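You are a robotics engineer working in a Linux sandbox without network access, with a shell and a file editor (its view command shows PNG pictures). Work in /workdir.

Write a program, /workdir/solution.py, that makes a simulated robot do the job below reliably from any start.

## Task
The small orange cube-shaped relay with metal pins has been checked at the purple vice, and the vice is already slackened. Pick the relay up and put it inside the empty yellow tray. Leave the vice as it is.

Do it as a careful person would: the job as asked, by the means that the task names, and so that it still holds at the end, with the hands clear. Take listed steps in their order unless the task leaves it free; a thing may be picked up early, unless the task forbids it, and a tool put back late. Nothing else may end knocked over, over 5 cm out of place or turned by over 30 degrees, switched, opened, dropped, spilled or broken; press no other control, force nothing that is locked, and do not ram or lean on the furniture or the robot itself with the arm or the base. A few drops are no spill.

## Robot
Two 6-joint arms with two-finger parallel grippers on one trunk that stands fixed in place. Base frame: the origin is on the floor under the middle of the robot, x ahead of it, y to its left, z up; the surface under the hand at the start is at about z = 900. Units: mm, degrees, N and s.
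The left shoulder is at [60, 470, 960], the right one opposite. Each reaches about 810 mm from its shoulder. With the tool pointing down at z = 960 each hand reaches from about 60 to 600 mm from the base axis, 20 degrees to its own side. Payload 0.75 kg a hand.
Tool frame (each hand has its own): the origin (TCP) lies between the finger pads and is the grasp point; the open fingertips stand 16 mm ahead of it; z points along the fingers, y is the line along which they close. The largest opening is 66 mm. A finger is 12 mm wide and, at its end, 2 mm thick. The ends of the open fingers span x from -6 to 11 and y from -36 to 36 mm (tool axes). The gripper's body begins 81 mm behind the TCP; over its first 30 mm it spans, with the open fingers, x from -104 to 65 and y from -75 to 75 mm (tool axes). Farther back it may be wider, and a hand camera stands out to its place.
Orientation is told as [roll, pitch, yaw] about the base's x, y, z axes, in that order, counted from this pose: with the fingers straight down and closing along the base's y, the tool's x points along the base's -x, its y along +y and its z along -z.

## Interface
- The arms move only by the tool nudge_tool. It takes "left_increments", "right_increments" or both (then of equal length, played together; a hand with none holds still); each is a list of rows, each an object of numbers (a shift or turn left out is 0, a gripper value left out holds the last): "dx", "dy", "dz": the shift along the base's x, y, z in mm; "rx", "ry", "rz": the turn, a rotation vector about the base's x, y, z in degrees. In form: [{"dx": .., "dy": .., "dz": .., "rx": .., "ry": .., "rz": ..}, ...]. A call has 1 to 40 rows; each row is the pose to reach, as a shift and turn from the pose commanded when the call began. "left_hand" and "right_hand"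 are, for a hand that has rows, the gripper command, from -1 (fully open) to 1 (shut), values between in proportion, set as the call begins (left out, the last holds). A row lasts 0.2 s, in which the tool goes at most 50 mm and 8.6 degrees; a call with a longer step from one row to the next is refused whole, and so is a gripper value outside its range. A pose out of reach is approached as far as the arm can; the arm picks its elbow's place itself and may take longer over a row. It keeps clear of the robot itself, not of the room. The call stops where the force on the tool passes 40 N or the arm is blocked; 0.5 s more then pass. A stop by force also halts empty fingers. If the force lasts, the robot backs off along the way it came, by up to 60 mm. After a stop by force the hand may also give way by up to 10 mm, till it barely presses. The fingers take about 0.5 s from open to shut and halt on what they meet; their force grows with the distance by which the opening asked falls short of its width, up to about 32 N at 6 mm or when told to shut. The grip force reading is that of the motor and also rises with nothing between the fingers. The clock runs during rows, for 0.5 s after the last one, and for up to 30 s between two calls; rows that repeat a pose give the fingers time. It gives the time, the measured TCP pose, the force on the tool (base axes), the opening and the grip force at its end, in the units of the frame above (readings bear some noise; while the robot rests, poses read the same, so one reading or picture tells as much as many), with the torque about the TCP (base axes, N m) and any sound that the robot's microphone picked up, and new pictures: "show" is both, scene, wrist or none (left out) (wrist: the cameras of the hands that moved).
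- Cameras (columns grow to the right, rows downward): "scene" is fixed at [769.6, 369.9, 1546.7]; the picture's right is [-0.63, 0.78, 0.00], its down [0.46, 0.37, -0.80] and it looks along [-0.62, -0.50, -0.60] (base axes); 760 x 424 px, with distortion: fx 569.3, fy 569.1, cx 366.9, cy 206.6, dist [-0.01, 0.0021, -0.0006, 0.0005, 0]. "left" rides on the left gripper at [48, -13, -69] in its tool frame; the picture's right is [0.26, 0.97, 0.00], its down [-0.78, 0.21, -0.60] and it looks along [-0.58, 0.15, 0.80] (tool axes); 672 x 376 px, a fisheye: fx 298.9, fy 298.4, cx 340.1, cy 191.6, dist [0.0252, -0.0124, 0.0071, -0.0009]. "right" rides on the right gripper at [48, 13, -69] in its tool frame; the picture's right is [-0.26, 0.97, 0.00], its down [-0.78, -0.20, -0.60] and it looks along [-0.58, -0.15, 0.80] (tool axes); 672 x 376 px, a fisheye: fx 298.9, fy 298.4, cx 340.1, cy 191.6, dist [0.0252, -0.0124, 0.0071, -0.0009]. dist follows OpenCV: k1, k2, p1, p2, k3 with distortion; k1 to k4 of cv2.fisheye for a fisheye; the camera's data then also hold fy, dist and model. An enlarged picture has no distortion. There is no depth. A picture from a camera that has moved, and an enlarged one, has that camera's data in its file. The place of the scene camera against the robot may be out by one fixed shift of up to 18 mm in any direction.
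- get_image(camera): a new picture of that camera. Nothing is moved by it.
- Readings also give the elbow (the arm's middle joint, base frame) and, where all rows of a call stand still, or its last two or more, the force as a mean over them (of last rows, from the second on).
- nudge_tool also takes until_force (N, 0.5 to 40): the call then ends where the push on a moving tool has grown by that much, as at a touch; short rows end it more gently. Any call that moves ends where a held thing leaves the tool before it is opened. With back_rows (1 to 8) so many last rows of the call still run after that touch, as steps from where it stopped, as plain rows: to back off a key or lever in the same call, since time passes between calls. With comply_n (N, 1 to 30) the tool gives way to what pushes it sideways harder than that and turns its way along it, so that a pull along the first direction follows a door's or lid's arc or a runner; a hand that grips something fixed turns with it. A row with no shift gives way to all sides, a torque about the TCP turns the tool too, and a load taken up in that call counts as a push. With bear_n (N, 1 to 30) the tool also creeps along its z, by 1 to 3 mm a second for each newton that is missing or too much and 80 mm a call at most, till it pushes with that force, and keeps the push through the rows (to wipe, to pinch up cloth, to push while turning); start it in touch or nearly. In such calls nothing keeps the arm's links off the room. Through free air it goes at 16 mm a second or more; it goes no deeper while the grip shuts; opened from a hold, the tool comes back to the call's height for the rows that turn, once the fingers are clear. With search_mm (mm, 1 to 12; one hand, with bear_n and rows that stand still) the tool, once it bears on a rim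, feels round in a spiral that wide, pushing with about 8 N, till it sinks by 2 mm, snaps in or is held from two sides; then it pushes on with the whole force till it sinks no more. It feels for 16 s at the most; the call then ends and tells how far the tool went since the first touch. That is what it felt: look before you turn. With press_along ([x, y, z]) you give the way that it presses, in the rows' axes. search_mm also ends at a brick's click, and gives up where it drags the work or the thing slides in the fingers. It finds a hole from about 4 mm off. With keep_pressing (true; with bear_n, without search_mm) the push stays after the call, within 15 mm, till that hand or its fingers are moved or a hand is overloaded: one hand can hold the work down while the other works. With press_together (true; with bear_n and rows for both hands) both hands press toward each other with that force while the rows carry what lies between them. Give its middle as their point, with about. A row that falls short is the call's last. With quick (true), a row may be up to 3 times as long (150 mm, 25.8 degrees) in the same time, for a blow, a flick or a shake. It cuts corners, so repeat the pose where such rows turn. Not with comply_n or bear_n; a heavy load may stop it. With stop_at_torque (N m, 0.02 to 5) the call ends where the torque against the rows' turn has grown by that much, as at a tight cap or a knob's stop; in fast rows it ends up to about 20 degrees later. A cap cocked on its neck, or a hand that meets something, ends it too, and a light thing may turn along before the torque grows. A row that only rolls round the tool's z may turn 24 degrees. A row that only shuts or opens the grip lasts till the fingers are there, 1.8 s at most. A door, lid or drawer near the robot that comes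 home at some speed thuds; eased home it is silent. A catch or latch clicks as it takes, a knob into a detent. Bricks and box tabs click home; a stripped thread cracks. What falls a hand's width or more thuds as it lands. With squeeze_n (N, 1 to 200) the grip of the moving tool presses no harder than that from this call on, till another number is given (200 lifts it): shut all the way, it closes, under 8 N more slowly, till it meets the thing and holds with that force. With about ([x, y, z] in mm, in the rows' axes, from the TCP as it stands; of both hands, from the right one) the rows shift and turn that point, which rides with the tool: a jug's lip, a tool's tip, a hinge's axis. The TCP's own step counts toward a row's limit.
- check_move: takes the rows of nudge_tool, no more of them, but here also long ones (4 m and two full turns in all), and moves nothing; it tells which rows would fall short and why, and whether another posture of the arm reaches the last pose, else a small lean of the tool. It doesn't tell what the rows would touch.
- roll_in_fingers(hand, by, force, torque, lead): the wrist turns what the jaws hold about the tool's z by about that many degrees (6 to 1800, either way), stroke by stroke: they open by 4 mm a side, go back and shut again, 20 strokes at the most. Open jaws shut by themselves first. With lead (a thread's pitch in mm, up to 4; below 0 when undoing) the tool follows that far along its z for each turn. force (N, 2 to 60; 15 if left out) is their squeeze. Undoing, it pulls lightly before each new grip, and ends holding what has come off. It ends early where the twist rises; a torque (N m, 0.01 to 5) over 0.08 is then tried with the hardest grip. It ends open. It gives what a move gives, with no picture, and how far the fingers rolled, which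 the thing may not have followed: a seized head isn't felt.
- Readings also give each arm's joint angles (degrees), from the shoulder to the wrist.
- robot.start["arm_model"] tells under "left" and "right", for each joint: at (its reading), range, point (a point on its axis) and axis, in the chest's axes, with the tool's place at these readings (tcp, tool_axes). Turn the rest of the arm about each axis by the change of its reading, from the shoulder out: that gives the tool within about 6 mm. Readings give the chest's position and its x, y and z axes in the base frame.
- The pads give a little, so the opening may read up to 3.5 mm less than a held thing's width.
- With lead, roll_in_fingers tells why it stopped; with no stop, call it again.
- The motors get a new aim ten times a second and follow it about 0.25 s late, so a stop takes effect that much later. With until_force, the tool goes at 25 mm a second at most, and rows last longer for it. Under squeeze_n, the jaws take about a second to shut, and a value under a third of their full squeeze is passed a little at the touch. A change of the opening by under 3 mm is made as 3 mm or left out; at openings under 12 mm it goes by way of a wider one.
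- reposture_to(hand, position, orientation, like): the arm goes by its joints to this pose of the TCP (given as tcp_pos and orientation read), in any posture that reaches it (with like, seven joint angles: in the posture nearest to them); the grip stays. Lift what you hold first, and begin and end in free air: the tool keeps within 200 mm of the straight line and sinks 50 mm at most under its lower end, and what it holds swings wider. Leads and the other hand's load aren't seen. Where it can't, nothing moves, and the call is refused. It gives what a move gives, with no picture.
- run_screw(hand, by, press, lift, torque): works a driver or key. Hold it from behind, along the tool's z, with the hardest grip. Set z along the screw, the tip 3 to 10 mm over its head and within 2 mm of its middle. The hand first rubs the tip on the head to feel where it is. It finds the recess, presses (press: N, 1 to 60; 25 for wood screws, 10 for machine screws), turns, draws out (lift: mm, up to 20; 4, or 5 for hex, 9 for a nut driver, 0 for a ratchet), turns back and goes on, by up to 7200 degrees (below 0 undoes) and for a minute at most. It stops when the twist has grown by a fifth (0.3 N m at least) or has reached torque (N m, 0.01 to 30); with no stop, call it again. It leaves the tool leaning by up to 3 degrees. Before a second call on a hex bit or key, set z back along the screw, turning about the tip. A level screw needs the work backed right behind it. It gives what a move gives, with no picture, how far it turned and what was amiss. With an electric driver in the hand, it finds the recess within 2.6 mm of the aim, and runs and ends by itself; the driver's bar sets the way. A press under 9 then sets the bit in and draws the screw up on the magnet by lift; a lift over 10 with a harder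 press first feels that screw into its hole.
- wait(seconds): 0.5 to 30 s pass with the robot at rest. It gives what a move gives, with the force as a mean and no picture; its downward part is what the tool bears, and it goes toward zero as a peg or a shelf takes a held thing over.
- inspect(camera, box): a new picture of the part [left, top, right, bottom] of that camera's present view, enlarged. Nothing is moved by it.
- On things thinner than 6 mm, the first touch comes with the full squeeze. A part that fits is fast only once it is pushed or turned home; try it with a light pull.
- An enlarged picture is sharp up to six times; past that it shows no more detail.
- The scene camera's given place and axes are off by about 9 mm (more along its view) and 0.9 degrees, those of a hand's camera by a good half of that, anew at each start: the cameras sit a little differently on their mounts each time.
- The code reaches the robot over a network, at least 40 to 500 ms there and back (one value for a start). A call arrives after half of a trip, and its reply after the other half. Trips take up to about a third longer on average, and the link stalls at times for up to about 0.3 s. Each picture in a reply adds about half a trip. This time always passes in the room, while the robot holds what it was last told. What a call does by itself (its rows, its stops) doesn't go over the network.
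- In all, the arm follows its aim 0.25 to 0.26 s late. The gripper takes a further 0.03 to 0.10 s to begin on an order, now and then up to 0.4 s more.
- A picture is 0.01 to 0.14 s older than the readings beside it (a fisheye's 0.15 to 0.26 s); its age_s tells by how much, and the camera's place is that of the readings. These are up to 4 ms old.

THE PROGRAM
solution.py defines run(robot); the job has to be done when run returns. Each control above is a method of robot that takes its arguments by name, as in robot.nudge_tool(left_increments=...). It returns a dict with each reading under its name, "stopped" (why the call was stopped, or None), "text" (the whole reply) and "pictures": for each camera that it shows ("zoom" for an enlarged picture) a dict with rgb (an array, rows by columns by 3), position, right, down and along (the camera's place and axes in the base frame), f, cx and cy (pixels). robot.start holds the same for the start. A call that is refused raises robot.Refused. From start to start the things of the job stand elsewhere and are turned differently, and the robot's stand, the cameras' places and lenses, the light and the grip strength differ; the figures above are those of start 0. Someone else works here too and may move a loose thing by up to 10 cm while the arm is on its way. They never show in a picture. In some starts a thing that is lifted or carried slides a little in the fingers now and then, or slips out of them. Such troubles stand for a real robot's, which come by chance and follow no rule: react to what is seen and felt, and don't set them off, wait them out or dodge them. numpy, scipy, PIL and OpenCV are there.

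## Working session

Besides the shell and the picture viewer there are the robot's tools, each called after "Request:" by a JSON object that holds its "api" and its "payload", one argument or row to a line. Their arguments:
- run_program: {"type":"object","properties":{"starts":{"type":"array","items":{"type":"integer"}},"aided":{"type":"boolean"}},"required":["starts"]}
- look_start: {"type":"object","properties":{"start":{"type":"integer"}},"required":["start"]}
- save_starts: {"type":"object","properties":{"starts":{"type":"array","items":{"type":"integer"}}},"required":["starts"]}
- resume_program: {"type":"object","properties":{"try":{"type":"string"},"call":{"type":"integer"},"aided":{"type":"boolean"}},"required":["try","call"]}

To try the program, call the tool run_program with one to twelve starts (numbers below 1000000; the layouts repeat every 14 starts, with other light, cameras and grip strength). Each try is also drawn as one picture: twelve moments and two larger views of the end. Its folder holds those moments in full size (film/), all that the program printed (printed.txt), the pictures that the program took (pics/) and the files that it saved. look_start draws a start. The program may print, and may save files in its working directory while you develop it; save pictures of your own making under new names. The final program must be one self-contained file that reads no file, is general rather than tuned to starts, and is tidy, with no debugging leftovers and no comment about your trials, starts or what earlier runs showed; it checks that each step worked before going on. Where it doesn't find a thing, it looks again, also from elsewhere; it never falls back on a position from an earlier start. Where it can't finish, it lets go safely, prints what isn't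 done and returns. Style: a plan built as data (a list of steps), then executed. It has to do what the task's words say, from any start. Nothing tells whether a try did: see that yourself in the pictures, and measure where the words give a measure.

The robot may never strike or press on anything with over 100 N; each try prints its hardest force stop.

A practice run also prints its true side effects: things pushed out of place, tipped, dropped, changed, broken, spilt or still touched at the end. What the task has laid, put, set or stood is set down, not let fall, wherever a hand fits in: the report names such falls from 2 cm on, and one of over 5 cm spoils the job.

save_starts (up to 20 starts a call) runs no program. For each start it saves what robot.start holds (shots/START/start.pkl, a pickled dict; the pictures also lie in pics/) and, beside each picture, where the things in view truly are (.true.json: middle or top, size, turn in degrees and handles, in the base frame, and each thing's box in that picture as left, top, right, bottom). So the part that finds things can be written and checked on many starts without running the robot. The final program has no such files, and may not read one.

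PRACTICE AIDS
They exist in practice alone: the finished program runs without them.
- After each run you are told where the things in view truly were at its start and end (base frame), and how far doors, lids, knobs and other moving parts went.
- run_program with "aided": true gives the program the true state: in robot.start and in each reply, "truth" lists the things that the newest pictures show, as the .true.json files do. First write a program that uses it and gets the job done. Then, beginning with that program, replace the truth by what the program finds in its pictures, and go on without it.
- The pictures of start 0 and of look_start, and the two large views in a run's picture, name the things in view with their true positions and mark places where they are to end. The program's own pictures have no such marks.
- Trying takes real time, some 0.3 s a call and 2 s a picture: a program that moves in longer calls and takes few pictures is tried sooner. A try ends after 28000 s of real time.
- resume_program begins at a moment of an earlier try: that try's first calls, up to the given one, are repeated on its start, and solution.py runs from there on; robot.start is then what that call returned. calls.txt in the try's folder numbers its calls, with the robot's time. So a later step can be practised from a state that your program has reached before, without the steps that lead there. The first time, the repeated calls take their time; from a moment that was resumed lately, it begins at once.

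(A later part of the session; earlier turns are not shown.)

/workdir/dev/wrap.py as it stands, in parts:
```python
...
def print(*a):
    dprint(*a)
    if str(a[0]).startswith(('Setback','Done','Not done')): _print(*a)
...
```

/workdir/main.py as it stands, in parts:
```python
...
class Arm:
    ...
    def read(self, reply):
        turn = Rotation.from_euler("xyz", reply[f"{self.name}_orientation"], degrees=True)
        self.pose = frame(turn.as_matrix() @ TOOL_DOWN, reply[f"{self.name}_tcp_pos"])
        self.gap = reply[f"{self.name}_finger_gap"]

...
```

View /workdir/runs/020_start1017/film.png

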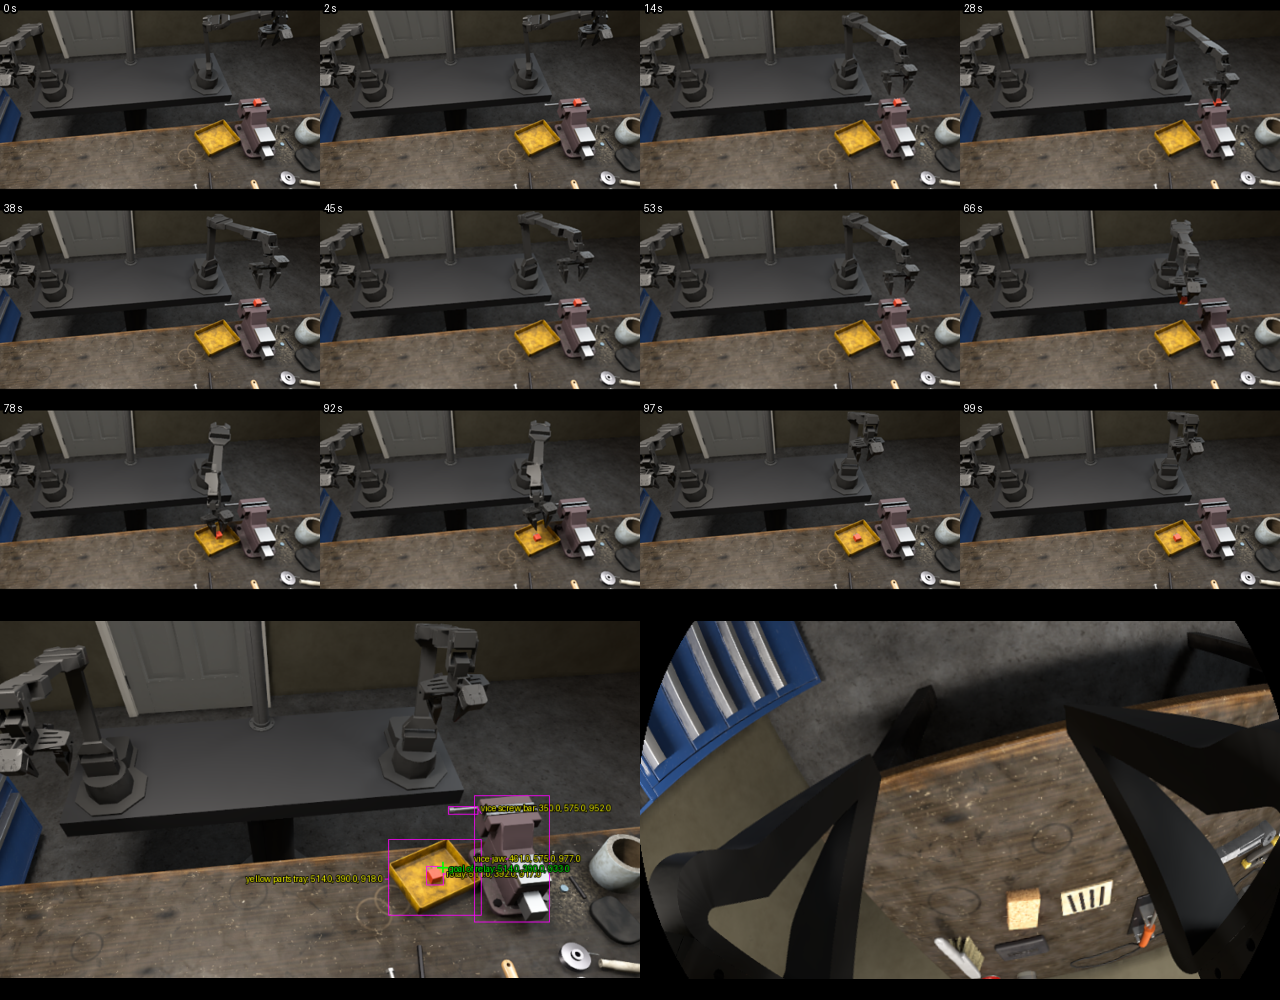

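Request:
{"api": "run_program", "payload": {
  "starts": [1020,1021,52001,52002,52003,52004,52005,52006,52007,52008,52009,52010]
}}

```text
start 1020: the program ran to its end; ended at 100 s after 53 calls; force stops 0; side effects: none; picture: runs/021_start1020/film.png
truly, at the start (base frame, mm): relay middle [482.0, 130.0, 1064.0], turned -90.0 degrees; yellow parts tray middle [592.0, -157.0, 918.0], turned 130.0 degrees; vice screw bar middle [400.0, 125.0, 952.0], turned to 720.0 degrees (shut 0.0, open 200.0); drill bit middle [506.0, 730.0, 902.0], turned 6.0 degrees; drill bit middle [504.0, 736.0, 902.0], turned 6.0 degrees; drill bit middle [503.0, 743.0, 902.0], turned 6.0 degrees; drill bit middle [502.0, 750.0, 902.0], turned 6.0 degrees; drill bit middle [501.0, 756.0, 902.0], turned 6.0 degrees; drill bit middle [500.0, 763.0, 902.0], turned 6.0 degrees; drill bit middle [498.0, 769.0, 902.0], turned 6.0 degrees; thread die middle [544.0, 615.0, 904.0], turned -90.0 degrees; plastic offcut middle [560.0, 731.0, 902.0], turned -122.0 degrees; vice jaw middle [511.0, 125.0, 977.0], slid to 12.0 (shut 0.0, open 80.0); tap wrench middle [587.0, 612.0, 919.0], turned -60.0 degrees; hex nut middle [611.0, 748.0, 909.0], turned 17.0 degrees; shallow tin middle [620.0, 756.0, 915.0], turned -90.0 degrees
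truly, at the end (base frame, mm): relay middle [569.0, -175.0, 922.0], turned -148.0 degrees; yellow parts tray middle [592.0, -157.0, 918.0], turned 130.0 degrees; vice screw bar middle [400.0, 125.0, 952.0], turned to 720.0 degrees (shut 0.0, open 200.0); wide tape roll middle [601.0, 393.0, 946.0], turned -90.0 degrees; bent steel pipe middle [545.0, 299.0, 909.0], turned -90.0 degrees
truly, parts that move: vice screw bar turns from 0 (shut) to 200 (open) degrees: 720 at the start, 720 to 720 on the way, 720 at the end; vice jaw slides from 0 (shut) to 80 (open) mm: 12 at the start, 12 to 12 on the way, 12 at the end
move the free hand aside
close in on the relay
grip the relay
lift the relay
hold the relay out to the other hand
close in with the other hand
take the relay over
let go with the first hand
clear the first hand away
look at the tray
bring the relay over the tray
set the relay down
let go
clear the left hand away
clear the right hand away
see that the relay lies in the tray
Done: the relay lies in the yellow tray.

start 1021: the program ran to its end; ended at 110 s after 57 calls; force stops 0; side effects: none; picture: runs/021_start1021/film.png
truly, at the start (base frame, mm): relay middle [332.0, 80.0, 1064.0], turned -90.0 degrees; yellow parts tray middle [415.0, -231.0, 918.0], turned -174.0 degrees; wide tape roll middle [451.0, 343.0, 946.0], turned -90.0 degrees; thread die middle [394.0, 565.0, 904.0], turned -90.0 degrees; tap wrench middle [437.0, 562.0, 919.0], turned -60.0 degrees; tin can middle [549.0, 476.0, 967.0], turned -90.0 degrees; vice jaw middle [361.0, 75.0, 977.0], slid to 12.0 (shut 0.0, open 80.0); drill bit middle [356.0, 680.0, 902.0], turned 6.0 degrees; vice screw bar middle [250.0, 75.0, 952.0], turned to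 720.0 degrees (shut 0.0, open 200.0); drill bit middle [355.0, 686.0, 902.0], turned 6.0 degrees; bent steel pipe middle [395.0, 249.0, 909.0], turned -90.0 degrees; drill bit middle [353.0, 693.0, 902.0], turned 6.0 degrees; drill bit middle [352.0, 700.0, 902.0], turned 6.0 degrees; plastic offcut middle [410.0, 681.0, 902.0], turned -122.0 degrees; drill bit middle [351.0, 706.0, 902.0], turned 6.0 degrees; drill bit middle [350.0, 713.0, 902.0], turned 6.0 degrees
truly, at the end (base frame, mm): relay middle [409.0, -223.0, 922.0], turned -142.0 degrees; yellow parts tray middle [415.0, -231.0, 918.0], turned -174.0 degrees; wide tape roll middle [451.0, 343.0, 946.0], turned -90.0 degrees; thread die middle [394.0, 565.0, 904.0], turned -90.0 degrees; tap wrench middle [437.0, 562.0, 919.0], turned -60.0 degrees; bent steel pipe middle [395.0, 249.0, 909.0], turned -90.0 degrees; tin can middle [549.0, 476.0, 967.0], turned -90.0 degrees; drill bit middle [356.0, 680.0, 902.0], turned 6.0 degrees; plastic offcut middle [410.0, 681.0, 902.0], turned -122.0 degrees; steel pin middle [479.0, 233.0, 905.0], turned 7.0 degrees; vice screw bar middle [250.0, 75.0, 952.0], turned to 720.0 degrees (shut 0.0, open 200.0); vice jaw middle [361.0, 75.0, 977.0], slid to 12.0 (shut 0.0, open 80.0); shallow tin middle [470.0, 706.0, 915.0], turned -90.0 degrees
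truly, parts that move: vice jaw slides from 0 (shut) to 80 (open) mm: 12 at the start, 12 to 12 on the way, 12 at the end; vice screw bar turns from 0 (shut) to 200 (open) degrees: 720 at the start, 720 to 720 on the way, 720 at the end
move the free hand aside
close in on the relay
grip the relay
lift the relay
hold the relay out to the other hand
close in with the other hand
take the relay over
let go with the first hand
clear the first hand away
look at the tray
bring the relay over the tray
set the relay down
let go
clear the left hand away
clear the right hand away
see that the relay lies in the tray
Done: the relay lies in the yellow tray.

start 52001: the program ran to its end; ended at 70 s after 33 calls; force stops 0; side effects: none; picture: runs/021_start52001/film.png
truly, at the start (base frame, mm): relay middle [382.0, 630.0, 1064.0], turned -90.0 degrees; yellow parts tray middle [477.0, 342.0, 918.0], turned -82.0 degrees; vice jaw middle [411.0, 625.0, 977.0], slid to 12.0 (shut 0.0, open 80.0); vice screw bar middle [300.0, 625.0, 952.0], turned to 720.0 degrees (shut 0.0, open 200.0)
truly, at the end (base frame, mm): relay middle [460.0, 332.0, 917.0], turned -114.0 degrees; yellow parts tray middle [477.0, 342.0, 918.0], turned -81.0 degrees; vice screw bar middle [300.0, 625.0, 952.0], turned to 720.0 degrees (shut 0.0, open 200.0); vice jaw middle [411.0, 625.0, 977.0], slid to 12.0 (shut 0.0, open 80.0)
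truly, parts that move: vice jaw slides from 0 (shut) to 80 (open) mm: 12 at the start, 12 to 12 on the way, 12 at the end; vice screw bar turns from 0 (shut) to 200 (open) degrees: 720 at the start, 720 to 720 on the way, 720 at the end
move the free hand aside
close in on the relay
grip the relay
lift the relay
look at the tray
bring the relay over the tray
set the relay down
let go
clear the left hand away
clear the right hand away
see that the relay lies in the tray
Done: the relay lies in the yellow tray.

start 52002: the program ran to its end; ended at 106 s after 58 calls; force stops 0; side effects: none; picture: runs/021_start52002/film.png
truly, at the start (base frame, mm): relay middle [232.0, 80.0, 1064.0], turned -90.0 degrees; yellow parts tray middle [352.0, -130.0, 918.0], turned -172.0 degrees; tin can middle [449.0, 476.0, 967.0], turned -90.0 degrees; wide tape roll middle [351.0, 343.0, 946.0], turned -90.0 degrees; tap wrench middle [337.0, 562.0, 919.0], turned -60.0 degrees; vice jaw middle [261.0, 75.0, 977.0], slid to 12.0 (shut 0.0, open 80.0); welding rod stub middle [459.0, 477.0, 942.0], turned -85.0 degrees; thread die middle [294.0, 565.0, 904.0], turned -90.0 degrees; vice screw bar middle [150.0, 75.0, 952.0], turned to 720.0 degrees (shut 0.0, open 200.0); steel shim middle [436.0, 580.0, 901.0], turned -66.0 degrees; white filler rod middle [480.0, 550.0, 904.0], turned 13.0 degrees; plastic offcut middle [310.0, 681.0, 902.0], turned -122.0 degrees; bent steel pipe middle [295.0, 249.0, 909.0], turned -90.0 degrees; drill bit middle [256.0, 680.0, 902.0], turned 6.0 degrees; drill bit middle [255.0, 686.0, 902.0], turned 6.0 degrees; hex nut middle [361.0, 698.0, 909.0], turned 17.0 degrees
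truly, at the end (base frame, mm): relay middle [349.0, -122.0, 922.0], turned -128.0 degrees; yellow parts tray middle [352.0, -130.0, 918.0], turned -172.0 degrees; wide tape roll middle [351.0, 343.0, 946.0], turned -90.0 degrees; tap wrench middle [337.0, 562.0, 919.0], turned -60.0 degrees; tin can middle [449.0, 476.0, 967.0], turned -90.0 degrees; thread die middle [294.0, 565.0, 904.0], turned -90.0 degrees; bent steel pipe middle [295.0, 249.0, 909.0], turned -90.0 degrees; drill bit middle [256.0, 680.0, 902.0], turned 6.0 degrees; drill bit middle [255.0, 686.0, 902.0], turned 6.0 degrees; long screw middle [295.0, 207.0, 903.0], turned -32.0 degrees; plastic offcut middle [310.0, 681.0, 902.0], turned -122.0 degrees; drill bit middle [253.0, 693.0, 902.0], turned 6.0 degrees; steel pin middle [379.0, 233.0, 905.0], turned 7.0 degrees; drill bit middle [252.0, 700.0, 902.0], turned 6.0 degrees; white filler rod middle [480.0, 550.0, 904.0], turned 13.0 degrees; drill bit middle [251.0, 706.0, 902.0], turned 6.0 degrees
truly, parts that move: vice jaw slides from 0 (shut) to 80 (open) mm: 12 at the start, 12 to 12 on the way, 12 at the end; vice screw bar turns from 0 (shut) to 200 (open) degrees: 720 at the start, 720 to 720 on the way, 720 at the end
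move the free hand aside
close in on the relay
grip the relay
lift the relay
hold the relay out to the other hand
close in with the other hand
take the relay over
let go with the first hand
clear the first hand away
look at the tray
bring the relay over the tray
set the relay down
let go
clear the left hand away
clear the right hand away
see that the relay lies in the tray
Done: the relay lies in the yellow tray.

start 52003: the program ran to its end; ended at 96 s after 49 calls; force stops 0; side effects: none; picture: runs/021_start52003/film.png
truly, at the start (base frame, mm): relay middle [482.0, 130.0, 1064.0], turned -90.0 degrees; yellow parts tray middle [556.0, -90.0, 918.0], turned 20.0 degrees; drill bit middle [506.0, 730.0, 902.0], turned 6.0 degrees; drill bit middle [504.0, 736.0, 902.0], turned 6.0 degrees; drill bit middle [503.0, 743.0, 902.0], turned 6.0 degrees; drill bit middle [502.0, 750.0, 902.0], turned 6.0 degrees; drill bit middle [501.0, 756.0, 902.0], turned 6.0 degrees; drill bit middle [500.0, 763.0, 902.0], turned 6.0 degrees; drill bit middle [498.0, 769.0, 902.0], turned 6.0 degrees; thread die middle [544.0, 615.0, 904.0], turned -90.0 degrees; plastic offcut middle [560.0, 731.0, 902.0], turned -122.0 degrees; tap wrench middle [587.0, 612.0, 919.0], turned -60.0 degrees; hex nut middle [611.0, 748.0, 909.0], turned 17.0 degrees
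truly, at the end (base frame, mm): relay middle [544.0, -98.0, 922.0], turned -145.0 degrees; yellow parts tray middle [556.0, -90.0, 918.0], turned 20.0 degrees; vice screw bar middle [400.0, 125.0, 952.0], turned to 720.0 degrees (shut 0.0, open 200.0); wide tape roll middle [601.0, 393.0, 946.0], turned -90.0 degrees; bent steel pipe middle [545.0, 299.0, 909.0], turned -90.0 degrees
truly, parts that move: vice screw bar turns from 0 (shut) to 200 (open) degrees: 720 at the start, 720 to 720 on the way, 720 at the end; vice jaw slides from 0 (shut) to 80 (open) mm: 12 at the start, 12 to 12 on the way, 12 at the end
move the free hand aside
close in on the relay
grip the relay
lift the relay
hold the relay out to the other hand
close in with the other hand
take the relay over
let go with the first hand
clear the first hand away
look at the tray
bring the relay over the tray
set the relay down
let go
clear the left hand away
clear the right hand away
see that the relay lies in the tray
Done: the relay lies in the yellow tray.

start 52004: the program ran to its end; ended at 125 s after 52 calls; force stops 0; side effects: none; picture: runs/021_start52004/film.png
truly, at the start (base frame, mm): relay middle [382.0, 130.0, 1064.0], turned -90.0 degrees; yellow parts tray middle [444.0, -93.0, 918.0], turned 91.0 degrees; vice screw bar middle [300.0, 125.0, 952.0], turned to 720.0 degrees (shut 0.0, open 200.0); vice jaw middle [411.0, 125.0, 977.0], slid to 12.0 (shut 0.0, open 80.0); long screw middle [445.0, 257.0, 903.0], turned -32.0 degrees; bent steel pipe middle [445.0, 299.0, 909.0], turned -90.0 degrees; plastic plug middle [528.0, 249.0, 903.0], turned -90.0 degrees; steel pin middle [529.0, 283.0, 905.0], turned 7.0 degrees; wide tape roll middle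 [501.0, 393.0, 946.0], turned -90.0 degrees
truly, at the end (base frame, mm): relay middle [452.0, -94.0, 922.0], turned -140.0 degrees; yellow parts tray middle [444.0, -93.0, 918.0], turned 92.0 degrees; wide tape roll middle [501.0, 393.0, 946.0], turned -90.0 degrees; bent steel pipe middle [445.0, 299.0, 909.0], turned -90.0 degrees; long screw middle [445.0, 257.0, 903.0], turned -32.0 degrees; vice screw bar middle [300.0, 125.0, 952.0], turned to 720.0 degrees (shut 0.0, open 200.0); vice jaw middle [411.0, 125.0, 977.0], slid to 12.0 (shut 0.0, open 80.0); tin can middle [599.0, 526.0, 967.0], turned -90.0 degrees; steel pin middle [529.0, 283.0, 905.0], turned 7.0 degrees
truly, parts that move: vice screw bar turns from 0 (shut) to 200 (open) degrees: 720 at the start, 720 to 720 on the way, 720 at the end; vice jaw slides from 0 (shut) to 80 (open) mm: 12 at the start, 12 to 12 on the way, 12 at the end
move the free hand aside
close in on the relay
grip the relay
lift the relay
hold the relay out to the other hand
close in with the other hand
take the relay over
let go with the first hand
clear the first hand away
look at the tray
bring the relay over the tray
set the relay down
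let go
clear the left hand away
clear the right hand away
see that the relay lies in the tray
Done: the relay lies in the yellow tray.

start 52005: the program ran to its end; ended at 69 s after 40 calls; force stops 0; side effects: none; picture: runs/021_start52005/film.png
truly, at the start (base frame, mm): relay middle [432.0, 580.0, 1064.0], turned -90.0 degrees; yellow parts tray middle [514.0, 390.0, 918.0], turned 19.0 degrees; vice screw bar middle [350.0, 575.0, 952.0], turned to 720.0 degrees (shut 0.0, open 200.0); vice jaw middle [461.0, 575.0, 977.0], slid to 12.0 (shut 0.0, open 80.0); bent steel pipe middle [495.0, 749.0, 909.0], turned -90.0 degrees; long screw middle [495.0, 707.0, 903.0], turned -32.0 degrees
truly, at the end (base frame, mm): relay middle [503.0, 384.0, 917.0], turned -79.0 degrees; yellow parts tray middle [514.0, 390.0, 918.0], turned 20.0 degrees; vice screw bar middle [350.0, 575.0, 952.0], turned to 720.0 degrees (shut 0.0, open 200.0); vice jaw middle [461.0, 575.0, 977.0], slid to 12.0 (shut 0.0, open 80.0)
truly, parts that move: vice screw bar turns from 0 (shut) to 200 (open) degrees: 720 at the start, 720 to 720 on the way, 720 at the end; vice jaw slides from 0 (shut) to 80 (open) mm: 12 at the start, 12 to 12 on the way, 12 at the end
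move the free hand aside
close in on the relay
grip the relay
lift the relay
look at the tray
bring the relay over the tray
set the relay down
let go
clear the left hand away
clear the right hand away
see that the relay lies in the tray
Done: the relay lies in the yellow tray.

start 52006: the program ran to its end; ended at 66 s after 37 calls; force stops 0; side effects: none; picture: runs/021_start52006/film.png
truly, at the start (base frame, mm): relay middle [332.0, 180.0, 1064.0], turned -90.0 degrees; yellow parts tray middle [427.0, -122.0, 918.0], turned 55.0 degrees; vice screw bar middle [250.0, 175.0, 952.0], turned to 720.0 degrees (shut 0.0, open 200.0); vice jaw middle [361.0, 175.0, 977.0], slid to 12.0 (shut 0.0, open 80.0); bent steel pipe middle [395.0, 349.0, 909.0], turned -90.0 degrees; plastic plug middle [478.0, 299.0, 903.0], turned -90.0 degrees; steel pin middle [479.0, 333.0, 905.0], turned 7.0 degrees; wide tape roll middle [451.0, 443.0, 946.0], turned -90.0 degrees
truly, at the end (base frame, mm): relay middle [394.0, -97.0, 917.0], turned -127.0 degrees; yellow parts tray middle [427.0, -122.0, 918.0], turned 55.0 degrees; wide tape roll middle [451.0, 443.0, 946.0], turned -90.0 degrees; bent steel pipe middle [395.0, 349.0, 909.0], turned -90.0 degrees; vice screw bar middle [250.0, 175.0, 952.0], turned to 720.0 degrees (shut 0.0, open 200.0); vice jaw middle [361.0, 175.0, 977.0], slid to 12.0 (shut 0.0, open 80.0); steel pin middle [479.0, 333.0, 905.0], turned 7.0 degrees; thread die middle [394.0, 665.0, 904.0], turned -90.0 degrees; tap wrench middle [437.0, 662.0, 919.0], turned -60.0 degrees; plastic plug middle [478.0, 299.0, 903.0], turned -90.0 degrees; tin can middle [549.0, 576.0, 967.0], turned -90.0 degrees; rubber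 pad middle [574.0, 376.0, 908.0], turned -72.0 degrees
truly, parts that move: vice screw bar turns from 0 (shut) to 200 (open) degrees: 720 at the start, 720 to 720 on the way, 720 at the end; vice jaw slides from 0 (shut) to 80 (open) mm: 12 at the start, 12 to 12 on the way, 12 at the end
move the free hand aside
close in on the relay
grip the relay
lift the relay
look at the tray
bring the relay over the tray
set the relay down
let go
clear the left hand away
clear the right hand away
see that the relay lies in the tray
Done: the relay lies in the yellow tray.

start 52007: the program ran to its end; ended at 122 s after 52 calls; force stops 0; side effects: none; picture: runs/021_start52007/film.png
truly, at the start (base frame, mm): relay middle [332.0, 180.0, 1064.0], turned -90.0 degrees; yellow parts tray middle [452.0, -132.0, 918.0], turned -45.0 degrees; vice jaw middle [361.0, 175.0, 977.0], slid to 12.0 (shut 0.0, open 80.0); vice screw bar middle [250.0, 175.0, 952.0], turned to 720.0 degrees (shut 0.0, open 200.0); plastic plug middle [478.0, 299.0, 903.0], turned -90.0 degrees; steel pin middle [479.0, 333.0, 905.0], turned 7.0 degrees; wide tape roll middle [451.0, 443.0, 946.0], turned -90.0 degrees
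truly, at the end (base frame, mm): relay middle [456.0, -127.0, 922.0], turned -141.0 degrees; yellow parts tray middle [452.0, -132.0, 918.0], turned -45.0 degrees; wide tape roll middle [451.0, 443.0, 946.0], turned -90.0 degrees; vice screw bar middle [250.0, 175.0, 952.0], turned to 720.0 degrees (shut 0.0, open 200.0); vice jaw middle [361.0, 175.0, 977.0], slid to 12.0 (shut 0.0, open 80.0); steel pin middle [479.0, 333.0, 905.0], turned 7.0 degrees; thread die middle [394.0, 665.0, 904.0], turned -90.0 degrees; tap wrench middle [437.0, 662.0, 919.0], turned -60.0 degrees; plastic plug middle [478.0, 299.0, 903.0], turned -90.0 degrees; tin can middle [549.0, 576.0, 967.0], turned -90.0 degrees; rubber pad middle [574.0, 376.0, 908.0], turned -72.0 degrees
truly, parts that move: vice jaw slides from 0 (shut) to 80 (open) mm: 12 at the start, 12 to 12 on the way, 12 at the end; vice screw bar turns from 0 (shut) to 200 (open) degrees: 720 at the start, 720 to 720 on the way, 720 at the end
move the free hand aside
close in on the relay
grip the relay
lift the relay
hold the relay out to the other hand
close in with the other hand
take the relay over
let go with the first hand
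clear the first hand away
look at the tray
bring the relay over the tray
set the relay down
let go
clear the left hand away
clear the right hand away
see that the relay lies in the tray
Done: the relay lies in the yellow tray.

start 52008: the program ran to its end; ended at 125 s after 57 calls; force stops 0; side effects: none; picture: runs/021_start52008/film.png
truly, at the start (base frame, mm): relay middle [482.0, 130.0, 1064.0], turned -90.0 degrees; yellow parts tray middle [592.0, -157.0, 918.0], turned 130.0 degrees; vice screw bar middle [400.0, 125.0, 952.0], turned to 720.0 degrees (shut 0.0, open 200.0); drill bit middle [506.0, 730.0, 902.0], turned 6.0 degrees; drill bit middle [505.0, 736.0, 902.0], turned 6.0 degrees; drill bit middle [503.0, 743.0, 902.0], turned 6.0 degrees; drill bit middle [502.0, 750.0, 902.0], turned 6.0 degrees; drill bit middle [501.0, 756.0, 902.0], turned 6.0 degrees; drill bit middle [500.0, 763.0, 902.0], turned 6.0 degrees; drill bit middle [499.0, 769.0, 902.0], turned 6.0 degrees; thread die middle [544.0, 615.0, 904.0], turned -90.0 degrees; plastic offcut middle [560.0, 731.0, 902.0], turned -122.0 degrees; tap wrench middle [587.0, 612.0, 919.0], turned -60.0 degrees; vice jaw middle [511.0, 125.0, 977.0], slid to 12.0 (shut 0.0, open 80.0); hex nut middle [611.0, 748.0, 909.0], turned 17.0 degrees; shallow tin middle [620.0, 756.0, 915.0], turned -90.0 degrees
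truly, at the end (base frame, mm): relay middle [568.0, -175.0, 922.0], turned -149.0 degrees; yellow parts tray middle [592.0, -157.0, 918.0], turned 130.0 degrees; centre punch middle [798.0, -150.0, 906.0], turned -10.0 degrees; vice jaw middle [511.0, 125.0, 977.0], slid to 12.0 (shut 0.0, open 80.0); burred long bolt middle [830.0, -210.0, 906.0], turned 5.0 degrees; vice screw bar middle [400.0, 125.0, 952.0], turned to 720.0 degrees (shut 0.0, open 200.0); cracked cart bracket middle [830.0, -399.0, 919.0], turned -82.0 degrees; wide tape roll middle [601.0, 393.0, 946.0], turned -90.0 degrees; bent steel pipe middle [545.0, 299.0, 909.0], turned -90.0 degrees
truly, parts that move: vice screw bar turns from 0 (shut) to 200 (open) degrees: 720 at the start, 720 to 720 on the way, 720 at the end; vice jaw slides from 0 (shut) to 80 (open) mm: 12 at the start, 12 to 12 on the way, 12 at the end
move the free hand aside
close in on the relay
grip the relay
lift the relay
hold the relay out to the other hand
close in with the other hand
take the relay over
let go with the first hand
clear the first hand away
look at the tray
bring the relay over the tray
set the relay down
let go
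clear the left hand away
clear the right hand away
see that the relay lies in the tray
Done: the relay lies in the yellow tray.

start 52009: the program ran to its end; ended at 101 s after 54 calls; force stops 0; side effects: none; picture: runs/021_start52009/film.png
truly, at the start (base frame, mm): relay middle [332.0, 80.0, 1064.0], turned -90.0 degrees; yellow parts tray middle [415.0, -231.0, 918.0], turned -174.0 degrees; wide tape roll middle [451.0, 343.0, 946.0], turned -90.0 degrees; thread die middle [394.0, 565.0, 904.0], turned -90.0 degrees; tap wrench middle [437.0, 562.0, 919.0], turned -60.0 degrees; tin can middle [549.0, 476.0, 967.0], turned -90.0 degrees; drill bit middle [356.0, 680.0, 902.0], turned 6.0 degrees; drill bit middle [354.0, 686.0, 902.0], turned 6.0 degrees; bent steel pipe middle [395.0, 249.0, 909.0], turned -90.0 degrees; drill bit middle [353.0, 693.0, 902.0], turned 6.0 degrees; vice jaw middle [361.0, 75.0, 977.0], slid to 12.0 (shut 0.0, open 80.0); drill bit middle [352.0, 700.0, 902.0], turned 6.0 degrees; plastic offcut middle [410.0, 681.0, 902.0], turned -122.0 degrees; drill bit middle [351.0, 706.0, 902.0], turned 6.0 degrees; vice screw bar middle [250.0, 75.0, 952.0], turned to 720.0 degrees (shut 0.0, open 200.0); drill bit middle [350.0, 713.0, 902.0], turned 6.0 degrees
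truly, at the end (base frame, mm): relay middle [408.0, -223.0, 922.0], turned -143.0 degrees; yellow parts tray middle [415.0, -231.0, 918.0], turned -174.0 degrees; wide tape roll middle [451.0, 343.0, 946.0], turned -90.0 degrees; thread die middle [394.0, 565.0, 904.0], turned -90.0 degrees; tap wrench middle [437.0, 562.0, 919.0], turned -60.0 degrees; bent steel pipe middle [395.0, 249.0, 909.0], turned -90.0 degrees; tin can middle [549.0, 476.0, 967.0], turned -90.0 degrees; drill bit middle [356.0, 680.0, 902.0], turned 6.0 degrees; drill bit middle [354.0, 686.0, 902.0], turned 6.0 degrees; drill bit middle [353.0, 693.0, 902.0], turned 6.0 degrees; long screw middle [395.0, 207.0, 903.0], turned -32.0 degrees; drill bit middle [352.0, 700.0, 902.0], turned 6.0 degrees; drill bit middle [351.0, 706.0, 902.0], turned 6.0 degrees; plastic offcut middle [410.0, 681.0, 902.0], turned -122.0 degrees; steel pin middle [479.0, 233.0, 905.0], turned 7.0 degrees; hex nut middle [461.0, 698.0, 909.0], turned 17.0 degrees
truly, parts that move: vice jaw slides from 0 (shut) to 80 (open) mm: 12 at the start, 12 to 12 on the way, 12 at the end; vice screw bar turns from 0 (shut) to 200 (open) degrees: 720 at the start, 720 to 720 on the way, 720 at the end
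move the free hand aside
close in on the relay
grip the relay
lift the relay
hold the relay out to the other hand
close in with the other hand
take the relay over
let go with the first hand
clear the first hand away
look at the tray
bring the relay over the tray
set the relay down
let go
clear the left hand away
clear the right hand away
see that the relay lies in the tray
Done: the relay lies in the yellow tray.

start 52010: the program ran to its end; ended at 60 s after 35 calls; force stops 0; side effects: none; picture: runs/021_start52010/film.png
truly, at the start (base frame, mm): relay middle [282.0, 230.0, 1064.0], turned -90.0 degrees; yellow parts tray middle [402.0, -33.0, 918.0], turned -85.0 degrees; vice jaw middle [311.0, 225.0, 977.0], slid to 12.0 (shut 0.0, open 80.0); vice screw bar middle [200.0, 225.0, 952.0], turned to 720.0 degrees (shut 0.0, open 200.0); long screw middle [345.0, 357.0, 903.0], turned -32.0 degrees; bent steel pipe middle [345.0, 399.0, 909.0], turned -90.0 degrees; plastic plug middle [428.0, 349.0, 903.0], turned -90.0 degrees; steel pin middle [429.0, 383.0, 905.0], turned 7.0 degrees; wide tape roll middle [401.0, 493.0, 946.0], turned -90.0 degrees; rubber pad middle [524.0, 426.0, 908.0], turned -72.0 degrees; small pulley middle [595.0, 290.0, 910.0], turned -90.0 degrees; nail middle [591.0, 337.0, 902.0], turned 74.0 degrees; cracked cart bracket middle [630.0, -299.0, 919.0], turned -82.0 degrees
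truly, at the end (base frame, mm): relay middle [404.0, -35.0, 917.0], turned -164.0 degrees; yellow parts tray middle [402.0, -33.0, 918.0], turned -85.0 degrees; vice jaw middle [311.0, 225.0, 977.0], slid to 12.0 (shut 0.0, open 80.0); vice screw bar middle [200.0, 225.0, 952.0], turned to 720.0 degrees (shut 0.0, open 200.0); plastic plug middle [428.0, 349.0, 903.0], turned -90.0 degrees; cracked cart bracket middle [630.0, -299.0, 919.0], turned -82.0 degrees
truly, parts that move: vice jaw slides from 0 (shut) to 80 (open) mm: 12 at the start, 12 to 12 on the way, 12 at the end; vice screw bar turns from 0 (shut) to 200 (open) degrees: 720 at the start, 720 to 720 on the way, 720 at the end
move the free hand aside
close in on the relay
grip the relay
lift the relay
look at the tray
bring the relay over the tray
set the relay down
let go
clear the left hand away
clear the right hand away
see that the relay lies in the tray
Done: the relay lies in the yellow tray.
```

```bash
cd /workdir && cmp solution.py main.py && echo same && wc -l solution.py && python3 -c "import ast;ast.parse(open('solution.py').read());print('parses')" && grep -nE "open\(|pickle|truth|imwrite|\.save\(|np\.load|TODO|debug" solution.py; grep -nE "^(import|from) " solution.py; ls -d runs/020* runs/021* | wc -l
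```

```text
same
1178 solution.py
parses
10:import itertools
11:from collections import namedtuple
13:import cv2
14:import numpy as np
15:from numpy.linalg import inv, norm
16:from scipy.spatial.transform import Rotation
24
```

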